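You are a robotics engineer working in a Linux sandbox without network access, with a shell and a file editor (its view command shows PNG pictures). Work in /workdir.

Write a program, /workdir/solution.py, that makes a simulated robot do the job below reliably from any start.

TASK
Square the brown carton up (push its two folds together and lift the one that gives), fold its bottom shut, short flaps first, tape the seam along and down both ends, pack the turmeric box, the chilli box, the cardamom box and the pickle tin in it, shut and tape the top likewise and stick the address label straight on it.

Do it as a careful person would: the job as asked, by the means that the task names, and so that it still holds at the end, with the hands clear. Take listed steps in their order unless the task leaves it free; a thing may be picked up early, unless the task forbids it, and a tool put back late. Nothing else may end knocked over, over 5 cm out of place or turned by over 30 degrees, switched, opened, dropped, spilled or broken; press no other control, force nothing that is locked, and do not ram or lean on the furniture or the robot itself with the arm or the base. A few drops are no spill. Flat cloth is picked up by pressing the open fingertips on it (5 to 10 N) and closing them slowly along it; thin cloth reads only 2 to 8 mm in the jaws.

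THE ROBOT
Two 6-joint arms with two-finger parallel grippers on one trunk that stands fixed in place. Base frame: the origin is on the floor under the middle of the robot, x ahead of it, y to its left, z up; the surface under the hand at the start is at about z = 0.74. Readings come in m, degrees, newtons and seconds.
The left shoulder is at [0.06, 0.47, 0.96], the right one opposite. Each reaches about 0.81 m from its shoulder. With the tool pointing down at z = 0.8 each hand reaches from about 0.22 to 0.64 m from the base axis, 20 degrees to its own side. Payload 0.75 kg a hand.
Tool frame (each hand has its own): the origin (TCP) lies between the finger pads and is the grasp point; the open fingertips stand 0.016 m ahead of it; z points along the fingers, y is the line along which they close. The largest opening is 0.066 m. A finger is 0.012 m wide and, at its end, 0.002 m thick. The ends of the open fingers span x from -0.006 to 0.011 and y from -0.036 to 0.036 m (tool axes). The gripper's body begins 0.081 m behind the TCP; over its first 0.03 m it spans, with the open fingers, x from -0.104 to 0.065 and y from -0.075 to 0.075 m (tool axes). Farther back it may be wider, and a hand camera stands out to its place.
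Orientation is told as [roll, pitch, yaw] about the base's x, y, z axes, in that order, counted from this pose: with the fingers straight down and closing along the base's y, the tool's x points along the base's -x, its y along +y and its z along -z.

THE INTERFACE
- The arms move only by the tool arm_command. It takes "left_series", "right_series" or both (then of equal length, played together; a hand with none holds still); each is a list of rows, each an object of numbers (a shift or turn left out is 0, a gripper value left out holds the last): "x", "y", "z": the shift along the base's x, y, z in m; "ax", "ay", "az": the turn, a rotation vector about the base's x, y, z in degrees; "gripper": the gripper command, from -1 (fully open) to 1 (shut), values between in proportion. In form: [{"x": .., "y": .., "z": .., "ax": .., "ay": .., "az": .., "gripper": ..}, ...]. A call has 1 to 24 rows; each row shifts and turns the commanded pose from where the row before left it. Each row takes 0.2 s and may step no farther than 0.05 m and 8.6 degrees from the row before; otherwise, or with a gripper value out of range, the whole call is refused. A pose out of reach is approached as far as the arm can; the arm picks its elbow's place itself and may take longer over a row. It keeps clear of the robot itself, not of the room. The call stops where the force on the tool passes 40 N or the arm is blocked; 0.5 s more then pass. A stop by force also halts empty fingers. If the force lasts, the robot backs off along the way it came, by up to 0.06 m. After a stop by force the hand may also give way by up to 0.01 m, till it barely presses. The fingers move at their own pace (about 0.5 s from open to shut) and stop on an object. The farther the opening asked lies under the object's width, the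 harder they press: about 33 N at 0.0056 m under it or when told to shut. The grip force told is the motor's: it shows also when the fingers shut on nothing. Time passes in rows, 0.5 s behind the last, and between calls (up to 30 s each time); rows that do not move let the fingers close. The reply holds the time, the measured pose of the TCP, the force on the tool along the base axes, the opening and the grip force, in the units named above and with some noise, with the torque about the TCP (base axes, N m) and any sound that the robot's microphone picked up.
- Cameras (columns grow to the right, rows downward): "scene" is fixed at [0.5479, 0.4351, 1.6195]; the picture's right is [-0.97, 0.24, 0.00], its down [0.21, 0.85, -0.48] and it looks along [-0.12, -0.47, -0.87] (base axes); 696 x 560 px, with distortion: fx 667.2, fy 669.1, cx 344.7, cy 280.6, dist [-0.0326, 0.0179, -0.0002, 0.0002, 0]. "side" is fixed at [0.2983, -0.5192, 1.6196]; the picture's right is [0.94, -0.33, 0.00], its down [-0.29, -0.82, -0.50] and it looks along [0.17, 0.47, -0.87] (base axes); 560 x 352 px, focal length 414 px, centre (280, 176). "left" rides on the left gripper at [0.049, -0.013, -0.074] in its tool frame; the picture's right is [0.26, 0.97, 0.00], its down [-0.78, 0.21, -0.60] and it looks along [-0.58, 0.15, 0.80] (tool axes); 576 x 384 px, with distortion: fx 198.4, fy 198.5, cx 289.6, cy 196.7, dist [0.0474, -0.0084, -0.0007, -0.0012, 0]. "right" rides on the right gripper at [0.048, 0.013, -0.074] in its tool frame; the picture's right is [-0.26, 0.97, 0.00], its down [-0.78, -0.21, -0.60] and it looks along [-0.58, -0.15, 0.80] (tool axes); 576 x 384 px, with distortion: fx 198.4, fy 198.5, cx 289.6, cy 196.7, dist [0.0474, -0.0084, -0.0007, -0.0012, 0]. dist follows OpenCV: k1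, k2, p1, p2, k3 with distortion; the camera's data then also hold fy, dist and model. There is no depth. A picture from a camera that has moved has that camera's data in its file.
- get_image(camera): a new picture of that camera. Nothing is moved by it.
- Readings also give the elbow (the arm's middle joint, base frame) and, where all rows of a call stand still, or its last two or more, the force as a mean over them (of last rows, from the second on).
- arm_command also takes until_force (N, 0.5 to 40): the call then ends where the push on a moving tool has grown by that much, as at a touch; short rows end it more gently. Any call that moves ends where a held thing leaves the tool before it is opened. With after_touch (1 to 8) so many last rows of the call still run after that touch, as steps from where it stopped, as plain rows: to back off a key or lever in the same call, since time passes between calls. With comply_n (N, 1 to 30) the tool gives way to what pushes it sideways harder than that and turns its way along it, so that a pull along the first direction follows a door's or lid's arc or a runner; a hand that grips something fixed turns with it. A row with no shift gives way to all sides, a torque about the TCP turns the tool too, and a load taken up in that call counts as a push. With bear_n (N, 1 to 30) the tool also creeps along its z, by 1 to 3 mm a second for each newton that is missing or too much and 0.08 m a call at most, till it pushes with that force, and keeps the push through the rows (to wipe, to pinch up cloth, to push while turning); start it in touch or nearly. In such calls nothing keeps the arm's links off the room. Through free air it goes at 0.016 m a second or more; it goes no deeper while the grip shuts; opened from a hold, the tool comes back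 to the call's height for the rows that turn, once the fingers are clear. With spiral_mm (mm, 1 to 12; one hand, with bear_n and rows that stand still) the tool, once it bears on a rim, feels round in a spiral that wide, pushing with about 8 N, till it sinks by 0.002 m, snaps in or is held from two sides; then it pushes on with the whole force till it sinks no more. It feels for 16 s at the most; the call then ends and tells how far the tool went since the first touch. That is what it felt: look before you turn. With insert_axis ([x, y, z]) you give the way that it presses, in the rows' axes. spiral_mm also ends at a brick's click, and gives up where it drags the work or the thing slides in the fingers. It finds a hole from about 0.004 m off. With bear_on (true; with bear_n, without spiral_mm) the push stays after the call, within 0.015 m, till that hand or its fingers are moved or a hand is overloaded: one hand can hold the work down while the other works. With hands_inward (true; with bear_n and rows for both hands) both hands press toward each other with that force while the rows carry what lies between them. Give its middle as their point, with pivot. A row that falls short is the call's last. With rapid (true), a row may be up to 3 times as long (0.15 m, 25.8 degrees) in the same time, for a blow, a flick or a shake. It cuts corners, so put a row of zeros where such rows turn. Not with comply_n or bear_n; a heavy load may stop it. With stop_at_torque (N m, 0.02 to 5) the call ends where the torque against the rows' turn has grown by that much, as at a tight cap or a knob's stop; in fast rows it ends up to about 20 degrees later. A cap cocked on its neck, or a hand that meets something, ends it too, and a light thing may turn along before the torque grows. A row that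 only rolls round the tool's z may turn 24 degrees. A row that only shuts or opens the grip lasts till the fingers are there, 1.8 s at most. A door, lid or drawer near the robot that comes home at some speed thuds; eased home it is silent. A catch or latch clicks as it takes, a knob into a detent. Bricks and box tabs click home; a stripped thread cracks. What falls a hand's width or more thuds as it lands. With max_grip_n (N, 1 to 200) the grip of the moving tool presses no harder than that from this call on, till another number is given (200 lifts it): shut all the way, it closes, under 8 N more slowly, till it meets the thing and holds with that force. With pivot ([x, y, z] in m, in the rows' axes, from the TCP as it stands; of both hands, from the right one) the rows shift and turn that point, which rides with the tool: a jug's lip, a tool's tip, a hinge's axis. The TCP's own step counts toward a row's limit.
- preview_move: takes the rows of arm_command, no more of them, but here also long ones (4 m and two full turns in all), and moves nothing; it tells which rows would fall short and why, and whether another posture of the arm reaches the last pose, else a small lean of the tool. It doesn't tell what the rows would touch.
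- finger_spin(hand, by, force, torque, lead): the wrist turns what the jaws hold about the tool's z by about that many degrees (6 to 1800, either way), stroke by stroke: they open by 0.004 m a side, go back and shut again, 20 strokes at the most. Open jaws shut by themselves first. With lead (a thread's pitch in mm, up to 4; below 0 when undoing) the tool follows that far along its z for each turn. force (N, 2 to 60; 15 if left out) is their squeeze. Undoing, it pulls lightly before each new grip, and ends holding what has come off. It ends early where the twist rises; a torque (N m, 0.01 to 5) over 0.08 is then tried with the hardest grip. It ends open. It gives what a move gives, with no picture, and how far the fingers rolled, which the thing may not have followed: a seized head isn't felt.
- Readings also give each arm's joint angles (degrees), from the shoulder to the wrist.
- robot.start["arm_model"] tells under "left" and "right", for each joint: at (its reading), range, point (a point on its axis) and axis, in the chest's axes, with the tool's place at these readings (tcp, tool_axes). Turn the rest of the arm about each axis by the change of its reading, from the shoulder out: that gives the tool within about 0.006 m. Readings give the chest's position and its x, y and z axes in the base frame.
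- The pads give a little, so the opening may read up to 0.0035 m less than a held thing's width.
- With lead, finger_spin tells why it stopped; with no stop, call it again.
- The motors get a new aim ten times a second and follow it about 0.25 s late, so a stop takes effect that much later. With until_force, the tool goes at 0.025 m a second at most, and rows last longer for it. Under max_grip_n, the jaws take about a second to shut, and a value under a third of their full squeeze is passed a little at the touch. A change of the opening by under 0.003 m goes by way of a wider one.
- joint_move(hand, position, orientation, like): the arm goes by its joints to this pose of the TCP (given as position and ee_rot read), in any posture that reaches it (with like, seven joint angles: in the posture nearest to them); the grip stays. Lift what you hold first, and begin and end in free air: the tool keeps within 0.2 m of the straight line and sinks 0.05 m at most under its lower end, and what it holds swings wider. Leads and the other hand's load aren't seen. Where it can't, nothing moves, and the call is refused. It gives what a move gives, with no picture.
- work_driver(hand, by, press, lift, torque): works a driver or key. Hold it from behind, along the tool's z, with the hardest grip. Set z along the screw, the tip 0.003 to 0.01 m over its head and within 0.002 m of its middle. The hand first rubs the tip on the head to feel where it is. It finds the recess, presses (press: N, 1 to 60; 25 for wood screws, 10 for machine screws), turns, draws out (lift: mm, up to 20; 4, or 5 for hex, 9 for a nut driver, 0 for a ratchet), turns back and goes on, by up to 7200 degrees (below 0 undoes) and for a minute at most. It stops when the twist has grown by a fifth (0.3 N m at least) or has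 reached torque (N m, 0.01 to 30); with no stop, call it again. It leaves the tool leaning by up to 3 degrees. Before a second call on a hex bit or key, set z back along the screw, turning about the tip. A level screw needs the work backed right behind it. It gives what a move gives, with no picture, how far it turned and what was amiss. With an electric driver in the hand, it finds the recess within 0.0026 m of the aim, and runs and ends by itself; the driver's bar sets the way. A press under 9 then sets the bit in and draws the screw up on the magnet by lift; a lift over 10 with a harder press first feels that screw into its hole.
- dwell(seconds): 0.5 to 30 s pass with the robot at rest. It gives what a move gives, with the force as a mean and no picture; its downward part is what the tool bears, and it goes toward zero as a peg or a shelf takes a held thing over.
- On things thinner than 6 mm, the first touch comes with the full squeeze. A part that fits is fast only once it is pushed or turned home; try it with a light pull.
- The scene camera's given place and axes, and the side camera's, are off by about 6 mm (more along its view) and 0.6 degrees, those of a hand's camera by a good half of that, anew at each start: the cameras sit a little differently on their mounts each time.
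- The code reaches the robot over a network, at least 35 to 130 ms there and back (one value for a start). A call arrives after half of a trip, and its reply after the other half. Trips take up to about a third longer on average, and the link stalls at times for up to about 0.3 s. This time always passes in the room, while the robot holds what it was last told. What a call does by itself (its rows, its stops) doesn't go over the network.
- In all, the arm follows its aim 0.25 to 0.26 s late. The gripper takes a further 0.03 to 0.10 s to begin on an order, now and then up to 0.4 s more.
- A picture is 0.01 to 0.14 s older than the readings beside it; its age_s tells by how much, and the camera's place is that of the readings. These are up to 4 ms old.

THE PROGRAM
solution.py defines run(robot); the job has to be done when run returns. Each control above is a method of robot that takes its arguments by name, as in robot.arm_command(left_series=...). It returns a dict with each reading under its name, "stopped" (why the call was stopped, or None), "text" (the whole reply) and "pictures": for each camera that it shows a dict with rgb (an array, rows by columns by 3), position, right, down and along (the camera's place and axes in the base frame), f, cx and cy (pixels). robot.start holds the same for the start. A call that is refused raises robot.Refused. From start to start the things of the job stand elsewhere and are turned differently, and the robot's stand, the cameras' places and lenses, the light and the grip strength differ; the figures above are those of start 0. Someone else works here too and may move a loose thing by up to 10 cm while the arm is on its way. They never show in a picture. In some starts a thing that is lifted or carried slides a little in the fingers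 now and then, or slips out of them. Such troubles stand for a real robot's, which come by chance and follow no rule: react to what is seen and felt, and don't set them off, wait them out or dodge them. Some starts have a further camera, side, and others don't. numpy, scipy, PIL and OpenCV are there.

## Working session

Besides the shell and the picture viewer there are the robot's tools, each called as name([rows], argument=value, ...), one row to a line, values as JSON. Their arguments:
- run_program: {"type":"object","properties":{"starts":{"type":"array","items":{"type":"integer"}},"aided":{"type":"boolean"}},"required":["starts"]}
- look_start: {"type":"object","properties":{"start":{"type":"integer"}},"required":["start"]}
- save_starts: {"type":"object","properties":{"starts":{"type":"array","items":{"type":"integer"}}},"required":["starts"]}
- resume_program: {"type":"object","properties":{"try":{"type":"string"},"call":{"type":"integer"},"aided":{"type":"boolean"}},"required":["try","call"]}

Start 0 reads:
t: 0.0
left_position: [0.3215, 0.1475, 1.0431]
left_ee_rot: [0.9, 0.8, -0.2]
left_ft_force: [-0.9, 0.3, -0.2]
left_torque: [0.0, -0.03, -0.02]
left_gripper_width: 0.0661
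left_finger_force: 0.0
left_joint angles: [51.0, 11.7, 0.0, 78.0, 0.1, 91.5, 50.7]
left_elbow: [0.1348, 0.3781, 1.2393]
right_position: [0.3392, -0.0945, 1.0082]
right_ee_rot: [-1.1, 0.7, 0.4]
right_ft_force: [-0.9, 0.5, -0.2]
right_torque: [0.06, -0.02, 0.02]
right_gripper_width: 0.0657
right_finger_force: 0.0
right_joint angles: [53.4, 23.2, 0.0, 67.7, 0.0, 90.5, 53.0]
right_elbow: [0.1661, -0.3315, 1.2117]
chest position: [-0.0, -0.0001, 0.9602]
chest axes: [[1.0, 0.0, 0.0], [0.0, 1.0, 0.0], [0.0, 0.0, 1.0]]
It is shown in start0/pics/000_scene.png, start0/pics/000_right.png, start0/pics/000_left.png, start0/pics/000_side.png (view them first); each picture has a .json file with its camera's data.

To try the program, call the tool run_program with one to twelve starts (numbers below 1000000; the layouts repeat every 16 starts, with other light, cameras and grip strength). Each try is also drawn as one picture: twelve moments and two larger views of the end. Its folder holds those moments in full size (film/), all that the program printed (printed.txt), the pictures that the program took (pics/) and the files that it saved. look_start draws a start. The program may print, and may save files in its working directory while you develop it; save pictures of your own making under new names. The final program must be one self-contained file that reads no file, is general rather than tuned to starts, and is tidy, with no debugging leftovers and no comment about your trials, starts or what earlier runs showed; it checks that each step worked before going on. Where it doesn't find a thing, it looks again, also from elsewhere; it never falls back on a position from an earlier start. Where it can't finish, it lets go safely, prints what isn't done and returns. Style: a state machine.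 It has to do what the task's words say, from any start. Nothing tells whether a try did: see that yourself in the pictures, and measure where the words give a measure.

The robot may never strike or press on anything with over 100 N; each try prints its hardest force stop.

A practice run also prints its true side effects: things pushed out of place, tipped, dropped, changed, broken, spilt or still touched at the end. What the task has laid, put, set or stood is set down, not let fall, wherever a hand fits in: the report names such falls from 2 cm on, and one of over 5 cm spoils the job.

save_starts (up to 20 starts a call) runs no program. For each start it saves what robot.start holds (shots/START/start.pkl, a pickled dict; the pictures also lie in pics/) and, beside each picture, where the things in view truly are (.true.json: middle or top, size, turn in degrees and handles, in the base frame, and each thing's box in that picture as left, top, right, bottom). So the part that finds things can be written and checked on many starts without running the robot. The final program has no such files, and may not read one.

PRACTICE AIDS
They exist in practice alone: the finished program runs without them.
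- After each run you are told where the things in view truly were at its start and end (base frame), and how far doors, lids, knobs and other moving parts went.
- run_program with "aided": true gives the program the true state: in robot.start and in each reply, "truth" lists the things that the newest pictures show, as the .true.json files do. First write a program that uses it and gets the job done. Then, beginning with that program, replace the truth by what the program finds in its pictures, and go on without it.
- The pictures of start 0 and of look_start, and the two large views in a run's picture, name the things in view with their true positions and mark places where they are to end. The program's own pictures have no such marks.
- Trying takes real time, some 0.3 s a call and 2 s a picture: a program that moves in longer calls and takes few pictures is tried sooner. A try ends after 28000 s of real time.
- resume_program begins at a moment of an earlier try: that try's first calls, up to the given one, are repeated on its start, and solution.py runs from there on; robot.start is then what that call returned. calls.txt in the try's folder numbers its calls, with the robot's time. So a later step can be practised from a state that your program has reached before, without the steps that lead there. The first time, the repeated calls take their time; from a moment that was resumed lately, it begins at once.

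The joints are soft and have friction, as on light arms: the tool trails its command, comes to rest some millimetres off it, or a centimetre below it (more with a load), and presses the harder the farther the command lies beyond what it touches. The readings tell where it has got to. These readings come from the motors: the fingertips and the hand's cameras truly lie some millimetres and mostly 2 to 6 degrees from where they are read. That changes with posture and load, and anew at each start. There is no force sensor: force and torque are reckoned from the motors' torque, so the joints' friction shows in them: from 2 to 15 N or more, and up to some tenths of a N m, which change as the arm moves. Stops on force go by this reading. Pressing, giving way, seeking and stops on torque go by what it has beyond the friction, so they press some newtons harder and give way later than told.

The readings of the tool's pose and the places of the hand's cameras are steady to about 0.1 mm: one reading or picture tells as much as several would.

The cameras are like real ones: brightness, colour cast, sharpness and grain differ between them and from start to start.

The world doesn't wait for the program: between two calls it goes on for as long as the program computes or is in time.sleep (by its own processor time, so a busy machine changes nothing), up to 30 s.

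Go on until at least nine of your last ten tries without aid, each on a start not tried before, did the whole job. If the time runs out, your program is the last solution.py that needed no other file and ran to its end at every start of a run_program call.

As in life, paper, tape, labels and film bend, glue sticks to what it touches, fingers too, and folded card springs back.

```bash
cd /workdir && ls -laR . | head -60 && for f in start0/pics/*.json; do echo $f; cat $f; echo; done; nproc; free -g; python3 -V
```

```text
.:
total 16
drwxr-xr-x  4 agent agent 4096 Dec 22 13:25 .
drwxr-xr-x 22 root  root  4096 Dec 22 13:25 ..
drwxr-xr-x  2 agent agent 4096 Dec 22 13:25 pics
drwxr-xr-x  3 agent agent 4096 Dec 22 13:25 start0

./pics:
total 8
drwxr-xr-x 2 agent agent 4096 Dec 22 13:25 .
drwxr-xr-x 4 agent agent 4096 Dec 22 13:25 ..

./start0:
total 12
drwxr-xr-x 3 agent agent 4096 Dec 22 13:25 .
drwxr-xr-x 4 agent agent 4096 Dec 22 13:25 ..
drwxr-xr-x 2 agent agent 4096 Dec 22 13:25 pics

./start0/pics:
total 1368
drwxr-xr-x 2 agent agent   4096 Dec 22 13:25 .
drwxr-xr-x 3 agent agent   4096 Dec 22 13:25 ..
-rw-r--r-- 1 agent agent    278 Jan  1  1970 000_left.json
-rw-r--r-- 1 agent agent 287664 Jan  1  1970 000_left.png
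-rw-r--r-- 1 agent agent    279 Jan  1  1970 000_right.json
-rw-r--r-- 1 agent agent 296436 Jan  1  1970 000_right.png
-rw-r--r-- 1 agent agent    277 Jan  1  1970 000_scene.json
-rw-r--r-- 1 agent agent 491058 Jan  1  1970 000_scene.png
-rw-r--r-- 1 agent agent    199 Jan  1  1970 000_side.json
-rw-r--r-- 1 agent agent 294416 Jan  1  1970 000_side.png
start0/pics/000_left.json
{"position": [0.2739, 0.1336, 1.1173], "right": [-0.2517, 0.9676, 0.0197], "down": [0.7839, 0.1918, 0.5906], "along": [0.5677, 0.1641, -0.8067], "f": 198.4, "cx": 289.6, "cy": 196.7, "fy": 198.5, "dist": [0.0474, -0.0084, -0.0007, -0.0012, 0], "model": "radial", "age_s": 0.032}
start0/pics/000_right.json
{"position": [0.2912, -0.0805, 1.0827], "right": [0.2501, 0.968, -0.0196], "down": [0.7833, -0.1904, 0.5917], "along": [0.569, -0.1634, -0.8059], "f": 198.4, "cx": 289.6, "cy": 196.7, "fy": 198.5, "dist": [0.0474, -0.0084, -0.0007, -0.0012, 0], "model": "radial", "age_s": 0.042}
start0/pics/000_scene.json
{"position": [0.5479, 0.4351, 1.6195], "right": [-0.9714, 0.2376, 0.0], "down": [0.2078, 0.8498, -0.4845], "along": [-0.1151, -0.4706, -0.8748], "f": 667.2, "cx": 344.7, "cy": 280.6, "fy": 669.1, "dist": [-0.0326, 0.0179, -0.0002, 0.0002, 0], "model": "radial", "age_s": 0.078}
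start0/pics/000_side.json
{"position": [0.2983, -0.5192, 1.6196], "right": [0.9424, -0.3344, 0.0], "down": [-0.2894, -0.8155, -0.5011], "along": [0.1676, 0.4723, -0.8654], "f": 414.2, "cx": 280.0, "cy": 176.0, "age_s": 0.065}
2
               total        used        free      shared  buff/cache   available
Mem:               3           0           3           0           0           3
Swap:              0           0           0
Python 3.13.15
```

View /workdir/start0/pics/000_scene.png

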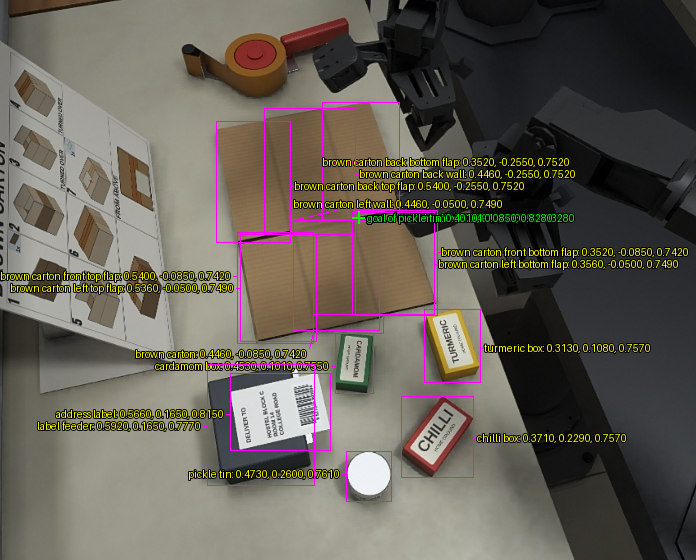

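View /workdir/start0/pics/000_right.png

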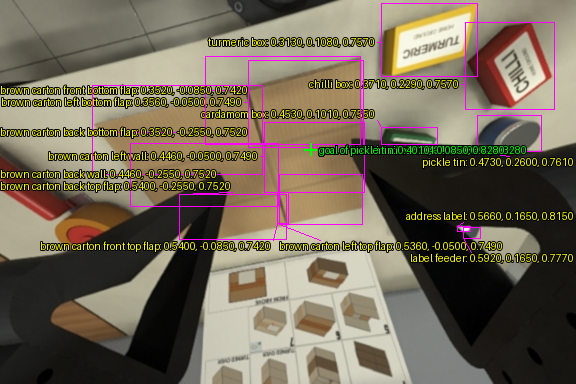

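View /workdir/start0/pics/000_left.png

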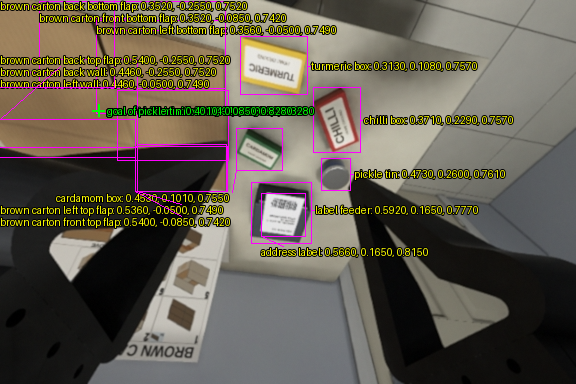

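View /workdir/start0/pics/000_side.png

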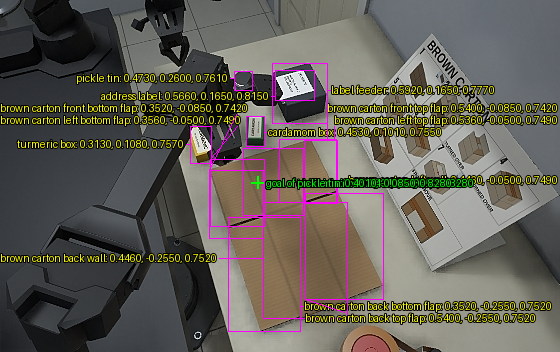

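save_starts(starts=[0,1,2,3,4,5,6,7,8,9,10,11,12,13,14,15])

```text
shots/0: start.pkl, pics/000_scene.true.json, pics/000_right.true.json, pics/000_left.true.json, pics/000_side.true.json
shots/1: start.pkl, pics/000_scene.true.json, pics/000_right.true.json, pics/000_left.true.json, pics/000_side.true.json
shots/2: start.pkl, pics/000_scene.true.json, pics/000_right.true.json, pics/000_left.true.json, pics/000_side.true.json
shots/3: start.pkl, pics/000_scene.true.json, pics/000_right.true.json, pics/000_left.true.json, pics/000_side.true.json
shots/4: start.pkl, pics/000_scene.true.json, pics/000_right.true.json, pics/000_left.true.json, pics/000_side.true.json
shots/5: start.pkl, pics/000_scene.true.json, pics/000_right.true.json, pics/000_left.true.json, pics/000_side.true.json
shots/6: start.pkl, pics/000_scene.true.json, pics/000_right.true.json, pics/000_left.true.json, pics/000_side.true.json
shots/7: start.pkl, pics/000_scene.true.json, pics/000_right.true.json, pics/000_left.true.json, pics/000_side.true.json
shots/8: start.pkl, pics/000_scene.true.json, pics/000_right.true.json, pics/000_left.true.json, pics/000_side.true.json
shots/9: start.pkl, pics/000_scene.true.json, pics/000_right.true.json, pics/000_left.true.json, pics/000_side.true.json
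shots/10: start.pkl, pics/000_scene.true.json, pics/000_right.true.json, pics/000_left.true.json, pics/000_side.true.json
shots/11: start.pkl, pics/000_scene.true.json, pics/000_right.true.json, pics/000_left.true.json, pics/000_side.true.json
shots/12: start.pkl, pics/000_scene.true.json, pics/000_right.true.json, pics/000_left.true.json, pics/000_side.true.json
shots/13: start.pkl, pics/000_scene.true.json, pics/000_right.true.json, pics/000_left.true.json, pics/000_side.true.json
shots/14: start.pkl, pics/000_scene.true.json, pics/000_right.true.json, pics/000_left.true.json, pics/000_side.true.json
shots/15: start.pkl, pics/000_scene.true.json, pics/000_right.true.json, pics/000_left.true.json, pics/000_side.true.json
```

```bash
cd /workdir && ls -la shots/0 shots/0/pics && python3 -c "
import pickle,json
s=pickle.load(open('shots/0/start.pkl','rb'))
for k,v in s.items():
    if k=='pictures':
        for c,p in v.items():
            print(c,{a:(b if a!='rgb' else b.shape) for a,b in p.items()})
    else: print(k,':',v)
"; cat shots/0/pics/000_scene.true.json
```

```text
shots/0:
total 3036
drwxr-xr-x  3 agent agent    4096 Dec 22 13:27 .
drwxr-xr-x 18 agent agent    4096 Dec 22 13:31 ..
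drwxr-xr-x  2 agent agent    4096 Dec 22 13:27 pics
-rw-r--r--  1 agent agent 3093078 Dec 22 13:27 start.pkl

shots/0/pics:
total 1320
drwxr-xr-x 2 agent agent   4096 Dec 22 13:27 .
drwxr-xr-x 3 agent agent   4096 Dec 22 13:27 ..
-rw-r--r-- 1 agent agent    278 Jan  1  1970 000_left.json
-rw-r--r-- 1 agent agent 264680 Jan  1  1970 000_left.png
-rw-r--r-- 1 agent agent   3246 Jan  1  1970 000_left.true.json
-rw-r--r-- 1 agent agent    279 Jan  1  1970 000_right.json
-rw-r--r-- 1 agent agent 275174 Jan  1  1970 000_right.png
-rw-r--r-- 1 agent agent   3251 Jan  1  1970 000_right.true.json
-rw-r--r-- 1 agent agent    277 Jan  1  1970 000_scene.json
-rw-r--r-- 1 agent agent 483943 Jan  1  1970 000_scene.png
-rw-r--r-- 1 agent agent   3288 Jan  1  1970 000_scene.true.json
-rw-r--r-- 1 agent agent    199 Jan  1  1970 000_side.json
-rw-r--r-- 1 agent agent 278280 Jan  1  1970 000_side.png
-rw-r--r-- 1 agent agent   3226 Jan  1  1970 000_side.true.json
stopped : None
text : t: 0.0
left_position: [0.3215, 0.1475, 1.0431]
left_ee_rot: [0.9, 0.8, -0.2]
left_ft_force: [-0.9, 0.3, -0.2]
left_torque: [0.0, -0.03, -0.02]
left_gripper_width: 0.0661
left_finger_force: 0.0
left_joint angles: [51.0, 11.7, 0.0, 78.0, 0.1, 91.5, 50.7]
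left_elbow: [0.1348, 0.3781, 1.2393]
right_position: [0.3392, -0.0945, 1.0082]
right_ee_rot: [-1.1, 0.7, 0.4]
right_ft_force: [-0.9, 0.5, -0.2]
right_torque: [0.06, -0.02, 0.02]
right_gripper_width: 0.0657
right_finger_force: 0.0
right_joint angles: [53.4, 23.2, 0.0, 67.7, 0.0, 90.5, 53.0]
right_elbow: [0.1661, -0.3315, 1.2117]
chest position: [-0.0, -0.0001, 0.9602]
chest axes: [[1.0, 0.0, 0.0], [0.0, 1.0, 0.0], [0.0, 0.0, 1.0]]
t : 0.0
left_position : [0.3215, 0.1475, 1.0431]
left_ee_rot : [0.9, 0.8, -0.2]
left_ft_force : [-0.9, 0.3, -0.2]
left_torque : [0.0, -0.03, -0.02]
left_gripper_width : 0.0661
left_finger_force : 0.0
left_joint angles : [51.0, 11.7, 0.0, 78.0, 0.1, 91.5, 50.7]
left_elbow : [0.1348, 0.3781, 1.2393]
right_position : [0.3392, -0.0945, 1.0082]
right_ee_rot : [-1.1, 0.7, 0.4]
right_ft_force : [-0.9, 0.5, -0.2]
right_torque : [0.06, -0.02, 0.02]
right_gripper_width : 0.0657
right_finger_force : 0.0
right_joint angles : [53.4, 23.2, 0.0, 67.7, 0.0, 90.5, 53.0]
right_elbow : [0.1661, -0.3315, 1.2117]
chest position : [-0.0, -0.0001, 0.9602]
chest axes : [[1.0, 0.0, 0.0], [0.0, 1.0, 0.0], [0.0, 0.0, 1.0]]
scene {'position': array([0.5479, 0.4351, 1.6195]), 'right': array([-0.9714,  0.2376,  0.    ]), 'down': array([ 0.2078,  0.8498, -0.4845]), 'along': array([-0.1151, -0.4706, -0.8748]), 'f': 667.2, 'cx': 344.7, 'cy': 280.6, 'fy': 669.1, 'dist': array([-0.0326,  0.0179, -0.0002,  0.0002,  0.    ]), 'model': 'radial', 'age_s': 0.078, 'rgb': (560, 696, 3)}
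right {'position': array([ 0.2912, -0.0805,  1.0827]), 'right': array([ 0.2501,  0.968 , -0.0196]), 'down': array([ 0.7833, -0.1904,  0.5917]), 'along': array([ 0.569 , -0.1634, -0.8059]), 'f': 198.4, 'cx': 289.6, 'cy': 196.7, 'fy': 198.5, 'dist': array([ 0.0474, -0.0084, -0.0007, -0.0012,  0.    ]), 'model': 'radial', 'age_s': 0.042, 'rgb': (384, 576, 3)}
left {'position': array([0.2739, 0.1336, 1.1173]), 'right': array([-0.2517,  0.9676,  0.0197]), 'down': array([0.7839, 0.1918, 0.5906]), 'along': array([ 0.5677,  0.1641, -0.8067]), 'f': 198.4, 'cx': 289.6, 'cy': 196.7, 'fy': 198.5, 'dist': array([ 0.0474, -0.0084, -0.0007, -0.0012,  0.    ]), 'model': 'radial', 'age_s': 0.032, 'rgb': (384, 576, 3)}
side {'position': array([ 0.2983, -0.5192,  1.6196]), 'right': array([ 0.9424, -0.3344,  0.    ]), 'down': array([-0.2894, -0.8155, -0.5011]), 'along': array([ 0.1676,  0.4723, -0.8654]), 'f': 414.2, 'cx': 280.0, 'cy': 176.0, 'age_s': 0.065, 'rgb': (352, 560, 3)}
arm_model : {'left': {'at': [50.96, 11.72, 0.0, 78.02, 0.07, 91.48, 50.72], 'range': [[-175.0, 175.0], [-104.0, 70.0], [0.0, 0.0], [2.0, 178.0], [-175.0, 175.0], [-105.0, 126.0], [-175.0, 175.0]], 'point': [[0.06, 0.47, -0.048], [0.06, 0.47, 0.0], [0.06, 0.47, 0.0], [0.1351, 0.3774, 0.2817], [0.2611, 0.222, 0.2826], [0.3241, 0.1444, 0.283], [0.3225, 0.146, 0.1783]], 'axis': [[0.0, 0.0, -1.0], [0.7767, 0.6298, 0.0], [0.0, 0.0, 0.0], [0.7767, 0.6298, 0.0], [-0.6298, 0.7767, -0.0046], [0.7767, 0.6298, -0.0012], [0.0144, -0.0158, 0.9998]], 'slides': [False, False, False, False, False, False, False], 'tcp': [0.3213, 0.1475, 0.0833], 'tool_axes': [[-0.9999, 0.0033, 0.0136], [0.0035, 0.9999, 0.0158], [-0.0136, 0.0158, -0.9998]]}, 'right': {'at': [53.39, 23.15, 0.0, 67.7, -0.04, 90.46, 52.96], 'range': [[-175.0, 175.0], [-104.0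, 70.0], [0.0, 0.0], [2.0, 178.0], [-175.0, 175.0], [-105.0, 126.0], [-175.0, 175.0]], 'point': [[0.06, -0.47, -0.0481], [0.06, -0.47, 0.0], [0.06, -0.47, 0.0], [0.163, -0.3314, 0.2524], [0.2822, -0.1708, 0.2494], [0.3419, -0.0906, 0.2479], [0.3405, -0.0925, 0.1432]], 'axis': [[0.0, 0.0, 1.0], [-0.8028, 0.5963, 0.0], [0.0, 0.0, 0.0], [-0.8028, 0.5963, 0.0], [0.5962, 0.8027, -0.0149], [-0.8028, 0.5963, -0.0007], [-0.0131, -0.0188, -0.9997]], 'slides': [False, False, False, False, False, False, False], 'tcp': [0.3393, -0.0943, 0.0483], 'tool_axes': [[-0.9999, -0.0067, 0.0125], [-0.007, 0.9998, -0.0187], [-0.0123, -0.0188, -0.9997]]}}
{"time_s": 0.0, "things": [{"name": "brown carton", "centre": [0.446, -0.085, 0.742], "size": [0.24, 0.101, 0.004], "yaw": -90.0, "tilt": 0, "foot_top_z": [0.74, 0.743], "box": [313, 314, 383, 333]}, {"name": "turmeric box", "centre": [0.313, 0.108, 0.757], "size": [0.09, 0.05, 0.034], "yaw": -90.0, "tilt": 0, "foot_top_z": [0.74, 0.774], "box": [424, 309, 480, 382]}, {"name": "brown carton inside", "top": [0.401, -0.085, 0.828], "size": [0.228, 0.158], "yaw": -90.0}, {"name": "chilli box", "centre": [0.371, 0.229, 0.757], "size": [0.09, 0.05, 0.034], "yaw": -142.0, "tilt": 0, "foot_top_z": [0.74, 0.774], "box": [401, 396, 473, 477]}, {"name": "cardamom box", "centre": [0.453, 0.101, 0.755], "size": [0.075, 0.045, 0.03], "yaw": 70.0, "tilt": 0, "foot_top_z": [0.74, 0.77], "box": [335, 333, 373, 393]}, {"name": "pickle tin", "centre": [0.473, 0.26, 0.761], "size": [0.056, 0.056, 0.042], "yaw": 174.0, "tilt": 0, "foot_top_z": [0.74, 0.782], "box": [346, 451, 391, 501]}, {"name": "address label", "centre": [0.566, 0.165, 0.815], "size": [0.076, 0.114, 0.0], "yaw": -90.0, "tilt": 0, "foot_top_z": [0.814, 0.816], "box": [230, 373, 330, 450]}, {"name":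 "brown carton left bottom flap", "centre": [0.356, -0.05, 0.749], "handles": [[0.321, -0.077, 0.75]], "moves": "turns", "axis": [0.0, -1.0, 0.03], "pivot": [0.399, -0.05, 0.749], "now": 0.0, "shut_open": [90.0, 0.0], "box": [352, 212, 434, 314]}, {"name": "brown carton front bottom flap", "centre": [0.352, -0.085, 0.742], "handles": [[0.317, -0.046, 0.742]], "moves": "turns", "axis": [0.0, 1.0, 0.0], "pivot": [0.395, -0.085, 0.742], "now": 0.0, "shut_open": [90.0, 0.0], "box": [355, 210, 437, 315]}, {"name": "brown carton left wall", "centre": [0.446, -0.05, 0.749], "moves": "turns", "axis": [-1.0, 0.0, 0.0], "pivot": [0.446, -0.135, 0.75], "now": 2.0, "shut_open": [90.0, 0.0], "box": [293, 220, 379, 330]}, {"name": "brown carton back bottom flap", "centre": [0.352, -0.255, 0.752], "handles": [[0.317, -0.294, 0.752]], "moves": "turns", "axis": [0.0, -1.0, 0.0], "pivot": [0.395, -0.255, 0.752], "now": 0.0, "shut_open": [90.0, 0.0], "box": [322, 102, 399, 219]}, {"name": "brown carton back wall", "centre": [0.446, -0.255, 0.752], "moves": "turns", "axis": [-1.0, 0.0, 0.0], "pivot": [0.446, -0.375, 0.75], "now": 178.0, "shut_open": [90.0, 0.0], "box": [264, 108, 355, 234]}, {"name": "brown carton left top flap", "centre": [0.536, -0.05, 0.749], "handles": [[0.571, -0.05, 0.749]], "moves": "turns", "axis": [0.0, 1.0, -0.03], "pivot": [0.493, -0.05, 0.749], "now": 0.0, "shut_open": [90.0, 0.0], "box": [240, 234, 316, 341]}, {"name": "brown carton front top flap", "centre": [0.54, -0.085, 0.742], "handles": [[0.575, -0.085, 0.742]], "moves": "turns", "axis": [0.0, -1.0, 0.0], "pivot": [0.497, -0.085, 0.742], "now": 0.0, "shut_open": [90.0, 0.0], "box": [237, 232, 313, 343]}, {"name": "brown carton back top flap", "centre": [0.54, -0.255, 0.752], "handles": [[0.575, -0.255, 0.752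]], "moves": "turns", "axis": [0.0, 1.0, 0.0], "pivot": [0.497, -0.255, 0.752], "now": 0.0, "shut_open": [90.0, 0.0], "box": [216, 121, 290, 242]}, {"name": "label feeder", "centre": [0.592, 0.165, 0.777], "size": [0.12, 0.118, 0.075], "yaw": -90.0, "tilt": 0, "foot_top_z": [0.74, 0.815], "box": [207, 364, 314, 485]}]}
```

```bash
cd /workdir && mkdir -p v && python3 -c "
import pickle,json,cv2,numpy as np
ims=[]
for i in range(16):
    s=pickle.load(open(f'shots/{i}/start.pkl','rb'))
    im=s['pictures']['scene']['rgb'][:,:,::-1].copy()
    print(i, list(s['pictures']), im.shape, s['pictures']['scene']['position'], s['pictures']['scene']['along'],s['pictures']['scene']['f'], s['chest position'], s['left_position'], s['right_position'])
    im=cv2.resize(im,(696,560))
    cv2.putText(im,str(i),(10,30),0,1,(0,255,255),2)
    ims.append(im)
for k in range(4):
    cv2.imwrite(f'v/m{k}.png',np.vstack([np.hstack(ims[4*k:4*k+2]),np.hstack(ims[4*k+2:4*k+4])]))
for i in range(16):
    th={}
    for c in ['scene','side','left','right']:
        for t in json.load(open(f'shots/{i}/pics/000_{c}.true.json'))['things']:
            th[t['name']]=t
    print('---',i)
    for n,t in th.items():
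        if 'flap' in n or 'wall' in n: continue
        print('  ',n,t.get('centre',t.get('top')),t['size'],t['yaw'],t.get('handles',''))
"
```

```text
0 ['scene', 'right', 'left', 'side'] (560, 696, 3) [0.5479 0.4351 1.6195] [-0.1151 -0.4706 -0.8748] 667.2 [-0.0, -0.0001, 0.9602] [0.3215, 0.1475, 1.0431] [0.3392, -0.0945, 1.0082]
1 ['scene', 'right', 'left', 'side'] (560, 696, 3) [ 0.2467 -0.7851  1.4819] [ 0.2708  0.6619 -0.699 ] 514.2 [0.0, 0.0, 0.9601] [0.2828, 0.0607, 1.069] [0.3825, -0.2477, 1.0094]
2 ['scene', 'right', 'left', 'side'] (560, 696, 3) [ 0.1945 -0.6779  1.5286] [ 0.3525  0.5382 -0.7656] 638.5 [0.0003, -0.0002, 0.96] [0.3356, 0.1115, 1.0438] [0.3141, -0.163, 1.0507]
3 ['scene', 'right', 'left', 'side'] (560, 696, 3) [ 0.337  -0.5724  1.5345] [ 0.1747  0.6114 -0.7718] 644.3 [0.0, -0.0001, 0.9601] [0.3538, 0.2232, 1.0381] [0.2827, -0.0573, 1.0484]
4 ['scene', 'right', 'left', 'side'] (560, 696, 3) [ 0.3973 -0.7233  1.5566] [ 0.1047  0.6017 -0.7918] 599.8 [-0.0, -0.0001, 0.9598] [0.3404, 0.0955, 0.991] [0.376, -0.2362, 0.991]
5 ['scene', 'right', 'left', 'side'] (560, 696, 3) [0.0998 0.8065 1.643 ] [ 0.2765 -0.5939 -0.7556] 504.7 [0.0, -0.0001, 0.96] [0.3509, 0.6845, 0.9918] [0.3231, -0.1436, 1.062]
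6 ['scene', 'right', 'left', 'side'] (560, 696, 3) [ 0.1846 -0.6255  1.453 ] [ 0.368   0.6111 -0.7008] 608.1 [0.0, -0.0001, 0.96] [0.3645, 0.2049, 1.002] [0.3475, -0.0517, 0.9862]
7 ['scene', 'right', 'left', 'side'] (560, 696, 3) [-0.3677 -0.8391  1.544 ] [ 0.6421  0.5424 -0.5417] 723.6 [0.0002, -0.0001, 0.9599] [0.3374, 0.107, 1.0318] [0.3939, -0.2715, 1.0125]
8 ['scene', 'right', 'left', 'side'] (560, 696, 3) [0.2807 0.9299 2.1384] [ 0.0903 -0.6148 -0.7835] 723.6 [-0.0001, 0.0001, 0.96] [0.3358, 0.1104, 1.0428] [0.3175, -0.1548, 1.033]
9 ['scene', 'right', 'left', 'side'] (560, 696, 3) [ 0.1929 -0.718   1.5575] [ 0.2935  0.5404 -0.7886] 631.9 [0.0001, 0.0, 0.96] [0.3476, 0.0599, 0.9794] [0.3532, -0.2233, 1.0128]
10 ['scene', 'right', 'left', 'side'] (560, 696, 3) [0.0838 0.3501 1.6408] [ 0.2875 -0.4688 -0.8352] 607.8 [0.0, 0.0001, 0.96] [0.3254, 0.138, 0.9934] [0.3754, -0.1809, 0.9913]
11 ['scene', 'right', 'left', 'side'] (560, 696, 3) [0.0951 0.6852 1.3437] [ 0.3882 -0.7081 -0.5898] 651.0 [-0.0002, -0.0001, 0.96] [0.3147, 0.1619, 1.0801] [0.3449, -0.0684, 0.9833]
12 ['scene', 'right', 'left', 'side'] (560, 696, 3) [ 0.2716 -0.8108  1.4896] [ 0.2355  0.6158 -0.7519] 654.4 [0.0001, -0.0001, 0.9601] [0.3479, 0.0569, 0.9916] [0.4578, -0.3535, 0.9913]
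13 ['scene', 'right', 'left', 'side'] (560, 696, 3) [ 0.3147 -0.7479  1.4196] [ 0.1682  0.6878 -0.7062] 610.6 [0.0003, -0.0002, 0.9601] [0.3586, 0.215, 1.0251] [0.3296, -0.1258, 1.0235]
14 ['scene', 'right', 'left', 'side'] (560, 696, 3) [ 0.2136 -1.0517  1.8068] [ 0.2222  0.651  -0.7258] 723.6 [-0.0, -0.0001, 0.9599] [0.3399, 0.0992, 1.026] [0.3788, -0.1753, 0.9989]
15 ['scene', 'right', 'left', 'side'] (560, 696, 3) [0.2012 0.792  1.7318] [ 0.1799 -0.6504 -0.738 ] 723.6 [-0.0, -0.0001, 0.9599] [0.3078, 0.7362, 1.0718] [0.3359, -0.1077, 1.0326]
--- 0
   brown carton [0.446, -0.085, 0.742] [0.24, 0.101, 0.004] -90.0 
   turmeric box [0.313, 0.108, 0.757] [0.09, 0.05, 0.034] -90.0 
   brown carton inside [0.401, -0.085, 0.828] [0.228, 0.158] -90.0 
   chilli box [0.371, 0.229, 0.757] [0.09, 0.05, 0.034] -142.0 
   cardamom box [0.453, 0.101, 0.755] [0.075, 0.045, 0.03] 70.0 
   pickle tin [0.473, 0.26, 0.761] [0.056, 0.056, 0.042] 174.0 
   address label [0.566, 0.165, 0.815] [0.076, 0.114, 0.0] -90.0 
   label feeder [0.592, 0.165, 0.777] [0.12, 0.118, 0.075] -90.0 
--- 1
   brown carton [0.46, -0.231, 0.742] [0.24, 0.101, 0.004] -92.0 
   turmeric box [0.382, 0.225, 0.757] [0.09, 0.05, 0.034] -31.0 
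   brown carton inside [0.415, -0.229, 0.828] [0.228, 0.158] -92.0 
   chilli box [0.388, 0.072, 0.757] [0.09, 0.05, 0.034] 30.0 
   cardamom box [0.539, 0.222, 0.755] [0.075, 0.045, 0.03] 149.0 
   pickle tin [0.383, -0.047, 0.761] [0.056, 0.056, 0.042] 126.0 
   address label [0.578, 0.038, 0.815] [0.076, 0.114, 0.0] -89.0 
--- 2
   brown carton [0.496, -0.185, 0.742] [0.24, 0.101, 0.004] -90.0 
   turmeric box [0.35, -0.007, 0.757] [0.09, 0.05, 0.034] 166.0 
   brown carton inside [0.451, -0.185, 0.828] [0.228, 0.158] -90.0 
   chilli box [0.399, 0.149, 0.757] [0.09, 0.05, 0.034] -157.0 
   cardamom box [0.501, 0.02, 0.755] [0.075, 0.045, 0.03] -80.0 
   pickle tin [0.51, 0.212, 0.761] [0.056, 0.056, 0.042] 25.0 
   address label [0.616, 0.065, 0.815] [0.076, 0.114, 0.0] -90.0 
   label feeder [0.642, 0.065, 0.777] [0.12, 0.118, 0.075] -90.0 
--- 3
   brown carton [0.509, -0.007, 0.742] [0.24, 0.101, 0.004] -90.0 
   turmeric box [0.318, 0.113, 0.757] [0.09, 0.05, 0.034] -31.0 
   brown carton inside [0.464, -0.007, 0.828] [0.228, 0.158] -90.0 
   chilli box [0.377, 0.314, 0.757] [0.09, 0.05, 0.034] -90.0 
   cardamom box [0.412, 0.184, 0.755] [0.075, 0.045, 0.03] -91.0 
   pickle tin [0.616, 0.351, 0.761] [0.056, 0.056, 0.042] -14.0 
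   address label [0.539, 0.225, 0.815] [0.076, 0.114, 0.0] -91.0 
   label feeder [0.565, 0.225, 0.777] [0.12, 0.118, 0.075] -91.0 
--- 4
   turmeric box [0.446, 0.02, 0.757] [0.09, 0.05, 0.034] -6.0 
   brown carton inside [0.47, -0.183, 0.828] [0.228, 0.158] -94.0 
   chilli box [0.438, 0.157, 0.757] [0.09, 0.05, 0.034] 25.0 
   cardamom box [0.547, 0.028, 0.755] [0.075, 0.045, 0.03] -98.0 
   pickle tin [0.507, 0.291, 0.761] [0.056, 0.056, 0.042] -64.0 
   address label [0.657, 0.147, 0.815] [0.076, 0.114, 0.0] -63.0 
--- 5
   brown carton [0.531, -0.216, 0.742] [0.24, 0.101, 0.004] -98.0 
   turmeric box [0.413, -0.015, 0.757] [0.09, 0.05, 0.034] 93.0 
   brown carton inside [0.487, -0.21, 0.828] [0.228, 0.158] -98.0 
   chilli box [0.358, 0.141, 0.757] [0.09, 0.05, 0.034] -142.0 
   cardamom box [0.497, 0.106, 0.755] [0.075, 0.045, 0.03] 18.0 
   pickle tin [0.574, 0.2, 0.761] [0.056, 0.056, 0.042] 134.0 
   address label [0.616, 0.065, 0.815] [0.076, 0.114, 0.0] -90.0 
--- 6
   brown carton [0.46, -0.081, 0.742] [0.24, 0.101, 0.004] -83.0 
   turmeric box [0.381, 0.138, 0.757] [0.09, 0.05, 0.034] 131.0 
   brown carton inside [0.415, -0.086, 0.828] [0.228, 0.158] -83.0 
   chilli box [0.406, 0.3, 0.757] [0.09, 0.05, 0.034] 102.0 
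   cardamom box [0.531, 0.131, 0.755] [0.075, 0.045, 0.03] 35.0 
   pickle tin [0.507, 0.305, 0.761] [0.056, 0.056, 0.042] -106.0 
   address label [0.602, 0.286, 0.815] [0.076, 0.114, 0.0] -79.0 
   label feeder [0.628, 0.291, 0.777] [0.12, 0.118, 0.075] -79.0 
--- 7
   brown carton [0.501, -0.207, 0.742] [0.24, 0.101, 0.004] -101.0 
   turmeric box [0.395, 0.243, 0.757] [0.09, 0.05, 0.034] 103.0 
   brown carton inside [0.457, -0.198, 0.828] [0.228, 0.158] -101.0 
   chilli box [0.371, 0.132, 0.757] [0.09, 0.05, 0.034] 26.0 
   cardamom box [0.398, 0.026, 0.755] [0.075, 0.045, 0.03] -151.0 
   pickle tin [0.555, -0.014, 0.761] [0.056, 0.056, 0.042] -155.0 
   address label [0.576, 0.165, 0.815] [0.076, 0.114, 0.0] -108.0 
--- 8
   brown carton [0.482, -0.207, 0.742] [0.24, 0.101, 0.004] -96.0 
   turmeric box [0.327, 0.05, 0.757] [0.09, 0.05, 0.034] -159.0 
   brown carton inside [0.438, -0.202, 0.828] [0.228, 0.158] -96.0 
   chilli box [0.321, 0.176, 0.757] [0.09, 0.05, 0.034] 78.0 
   cardamom box [0.462, -0.011, 0.755] [0.075, 0.045, 0.03] 115.0 
   pickle tin [0.481, 0.164, 0.761] [0.056, 0.056, 0.042] 77.0 
   address label [0.572, 0.027, 0.815] [0.076, 0.114, 0.0] -100.0 
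   label feeder [0.598, 0.023, 0.777] [0.12, 0.118, 0.075] -100.0 
--- 9
   brown carton [0.477, -0.238, 0.742] [0.24, 0.101, 0.004] -88.0 
   turmeric box [0.329, 0.003, 0.757] [0.09, 0.05, 0.034] -82.0 
   brown carton inside [0.433, -0.24, 0.828] [0.228, 0.158] -88.0 
   chilli box [0.366, 0.199, 0.757] [0.09, 0.05, 0.034] -50.0 
   cardamom box [0.461, -0.011, 0.755] [0.075, 0.045, 0.03] -56.0 
   pickle tin [0.49, 0.088, 0.761] [0.056, 0.056, 0.042] -39.0 
   address label [0.581, -0.005, 0.815] [0.076, 0.114, 0.0] -93.0 
   label feeder [0.607, -0.006, 0.777] [0.12, 0.118, 0.075] -93.0 
--- 10
   brown carton [0.39, -0.166, 0.742] [0.24, 0.101, 0.004] -80.0 
   turmeric box [0.323, 0.043, 0.757] [0.09, 0.05, 0.034] 47.0 
   brown carton inside [0.346, -0.174, 0.828] [0.228, 0.158] -80.0 
   chilli box [0.364, 0.286, 0.757] [0.09, 0.05, 0.034] 94.0 
   cardamom box [0.481, 0.057, 0.755] [0.075, 0.045, 0.03] -59.0 
   pickle tin [0.34, 0.173, 0.761] [0.056, 0.056, 0.042] -124.0 
   address label [0.621, 0.108, 0.815] [0.076, 0.114, 0.0] -113.0 
   carton leaflet [0.701, -0.217, 0.873] [0.42, 0.193, 0.265] -88.0 
--- 11
   brown carton [0.446, -0.085, 0.742] [0.24, 0.101, 0.004] -90.0 
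   turmeric box [0.285, 0.101, 0.757] [0.09, 0.05, 0.034] -86.0 
   brown carton inside [0.401, -0.085, 0.828] [0.228, 0.158] -90.0 
   chilli box [0.465, 0.156, 0.757] [0.09, 0.05, 0.034] -125.0 
   cardamom box [0.471, 0.298, 0.755] [0.075, 0.045, 0.03] 8.0 
   pickle tin [0.367, 0.317, 0.761] [0.056, 0.056, 0.042] -64.0 
   address label [0.566, 0.165, 0.815] [0.076, 0.114, 0.0] -90.0 
--- 12
   brown carton [0.446, -0.235, 0.742] [0.24, 0.101, 0.004] -90.0 
   turmeric box [0.336, -0.058, 0.757] [0.09, 0.05, 0.034] -23.0 
   brown carton inside [0.401, -0.235, 0.828] [0.228, 0.158] -90.0 
   chilli box [0.376, 0.054, 0.757] [0.09, 0.05, 0.034] -87.0 
   cardamom box [0.472, -0.069, 0.755] [0.075, 0.045, 0.03] 82.0 
   pickle tin [0.397, 0.166, 0.761] [0.056, 0.056, 0.042] 62.0 
   address label [0.566, 0.015, 0.815] [0.076, 0.114, 0.0] -90.0 
--- 13
   brown carton [0.462, -0.131, 0.742] [0.24, 0.101, 0.004] -91.0 
   turmeric box [0.346, 0.12, 0.757] [0.09, 0.05, 0.034] 4.0 
   brown carton inside [0.418, -0.13, 0.828] [0.228, 0.158] -91.0 
   chilli box [0.375, 0.249, 0.757] [0.09, 0.05, 0.034] 23.0 
   cardamom box [0.474, 0.049, 0.755] [0.075, 0.045, 0.03] -159.0 
   pickle tin [0.547, 0.3, 0.761] [0.056, 0.056, 0.042] 117.0 
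   address label [0.582, 0.139, 0.815] [0.076, 0.114, 0.0] -82.0 
   label feeder [0.607, 0.143, 0.777] [0.12, 0.118, 0.075] -82.0 
--- 14
   brown carton [0.449, -0.202, 0.742] [0.24, 0.101, 0.004] -75.0 
   turmeric box [0.373, 0.025, 0.757] [0.09, 0.05, 0.034] 98.0 
   brown carton inside [0.406, -0.213, 0.828] [0.228, 0.158] -75.0 
   chilli box [0.344, 0.161, 0.757] [0.09, 0.05, 0.034] -138.0 
   cardamom box [0.48, 0.088, 0.755] [0.075, 0.045, 0.03] -82.0 
   pickle tin [0.521, 0.216, 0.761] [0.056, 0.056, 0.042] -166.0 
   address label [0.621, 0.057, 0.815] [0.076, 0.114, 0.0] -119.0 
--- 15
   brown carton [0.403, -0.124, 0.742] [0.24, 0.101, 0.004] -78.0 
   turmeric box [0.382, 0.075, 0.757] [0.09, 0.05, 0.034] 25.0 
   brown carton inside [0.359, -0.133, 0.828] [0.228, 0.158] -78.0 
   chilli box [0.39, 0.241, 0.757] [0.09, 0.05, 0.034] -168.0 
   cardamom box [0.561, 0.114, 0.755] [0.075, 0.045, 0.03] 73.0 
   pickle tin [0.496, 0.277, 0.761] [0.056, 0.056, 0.042] -88.0 
   address label [0.593, 0.254, 0.815] [0.076, 0.114, 0.0] -94.0 
```

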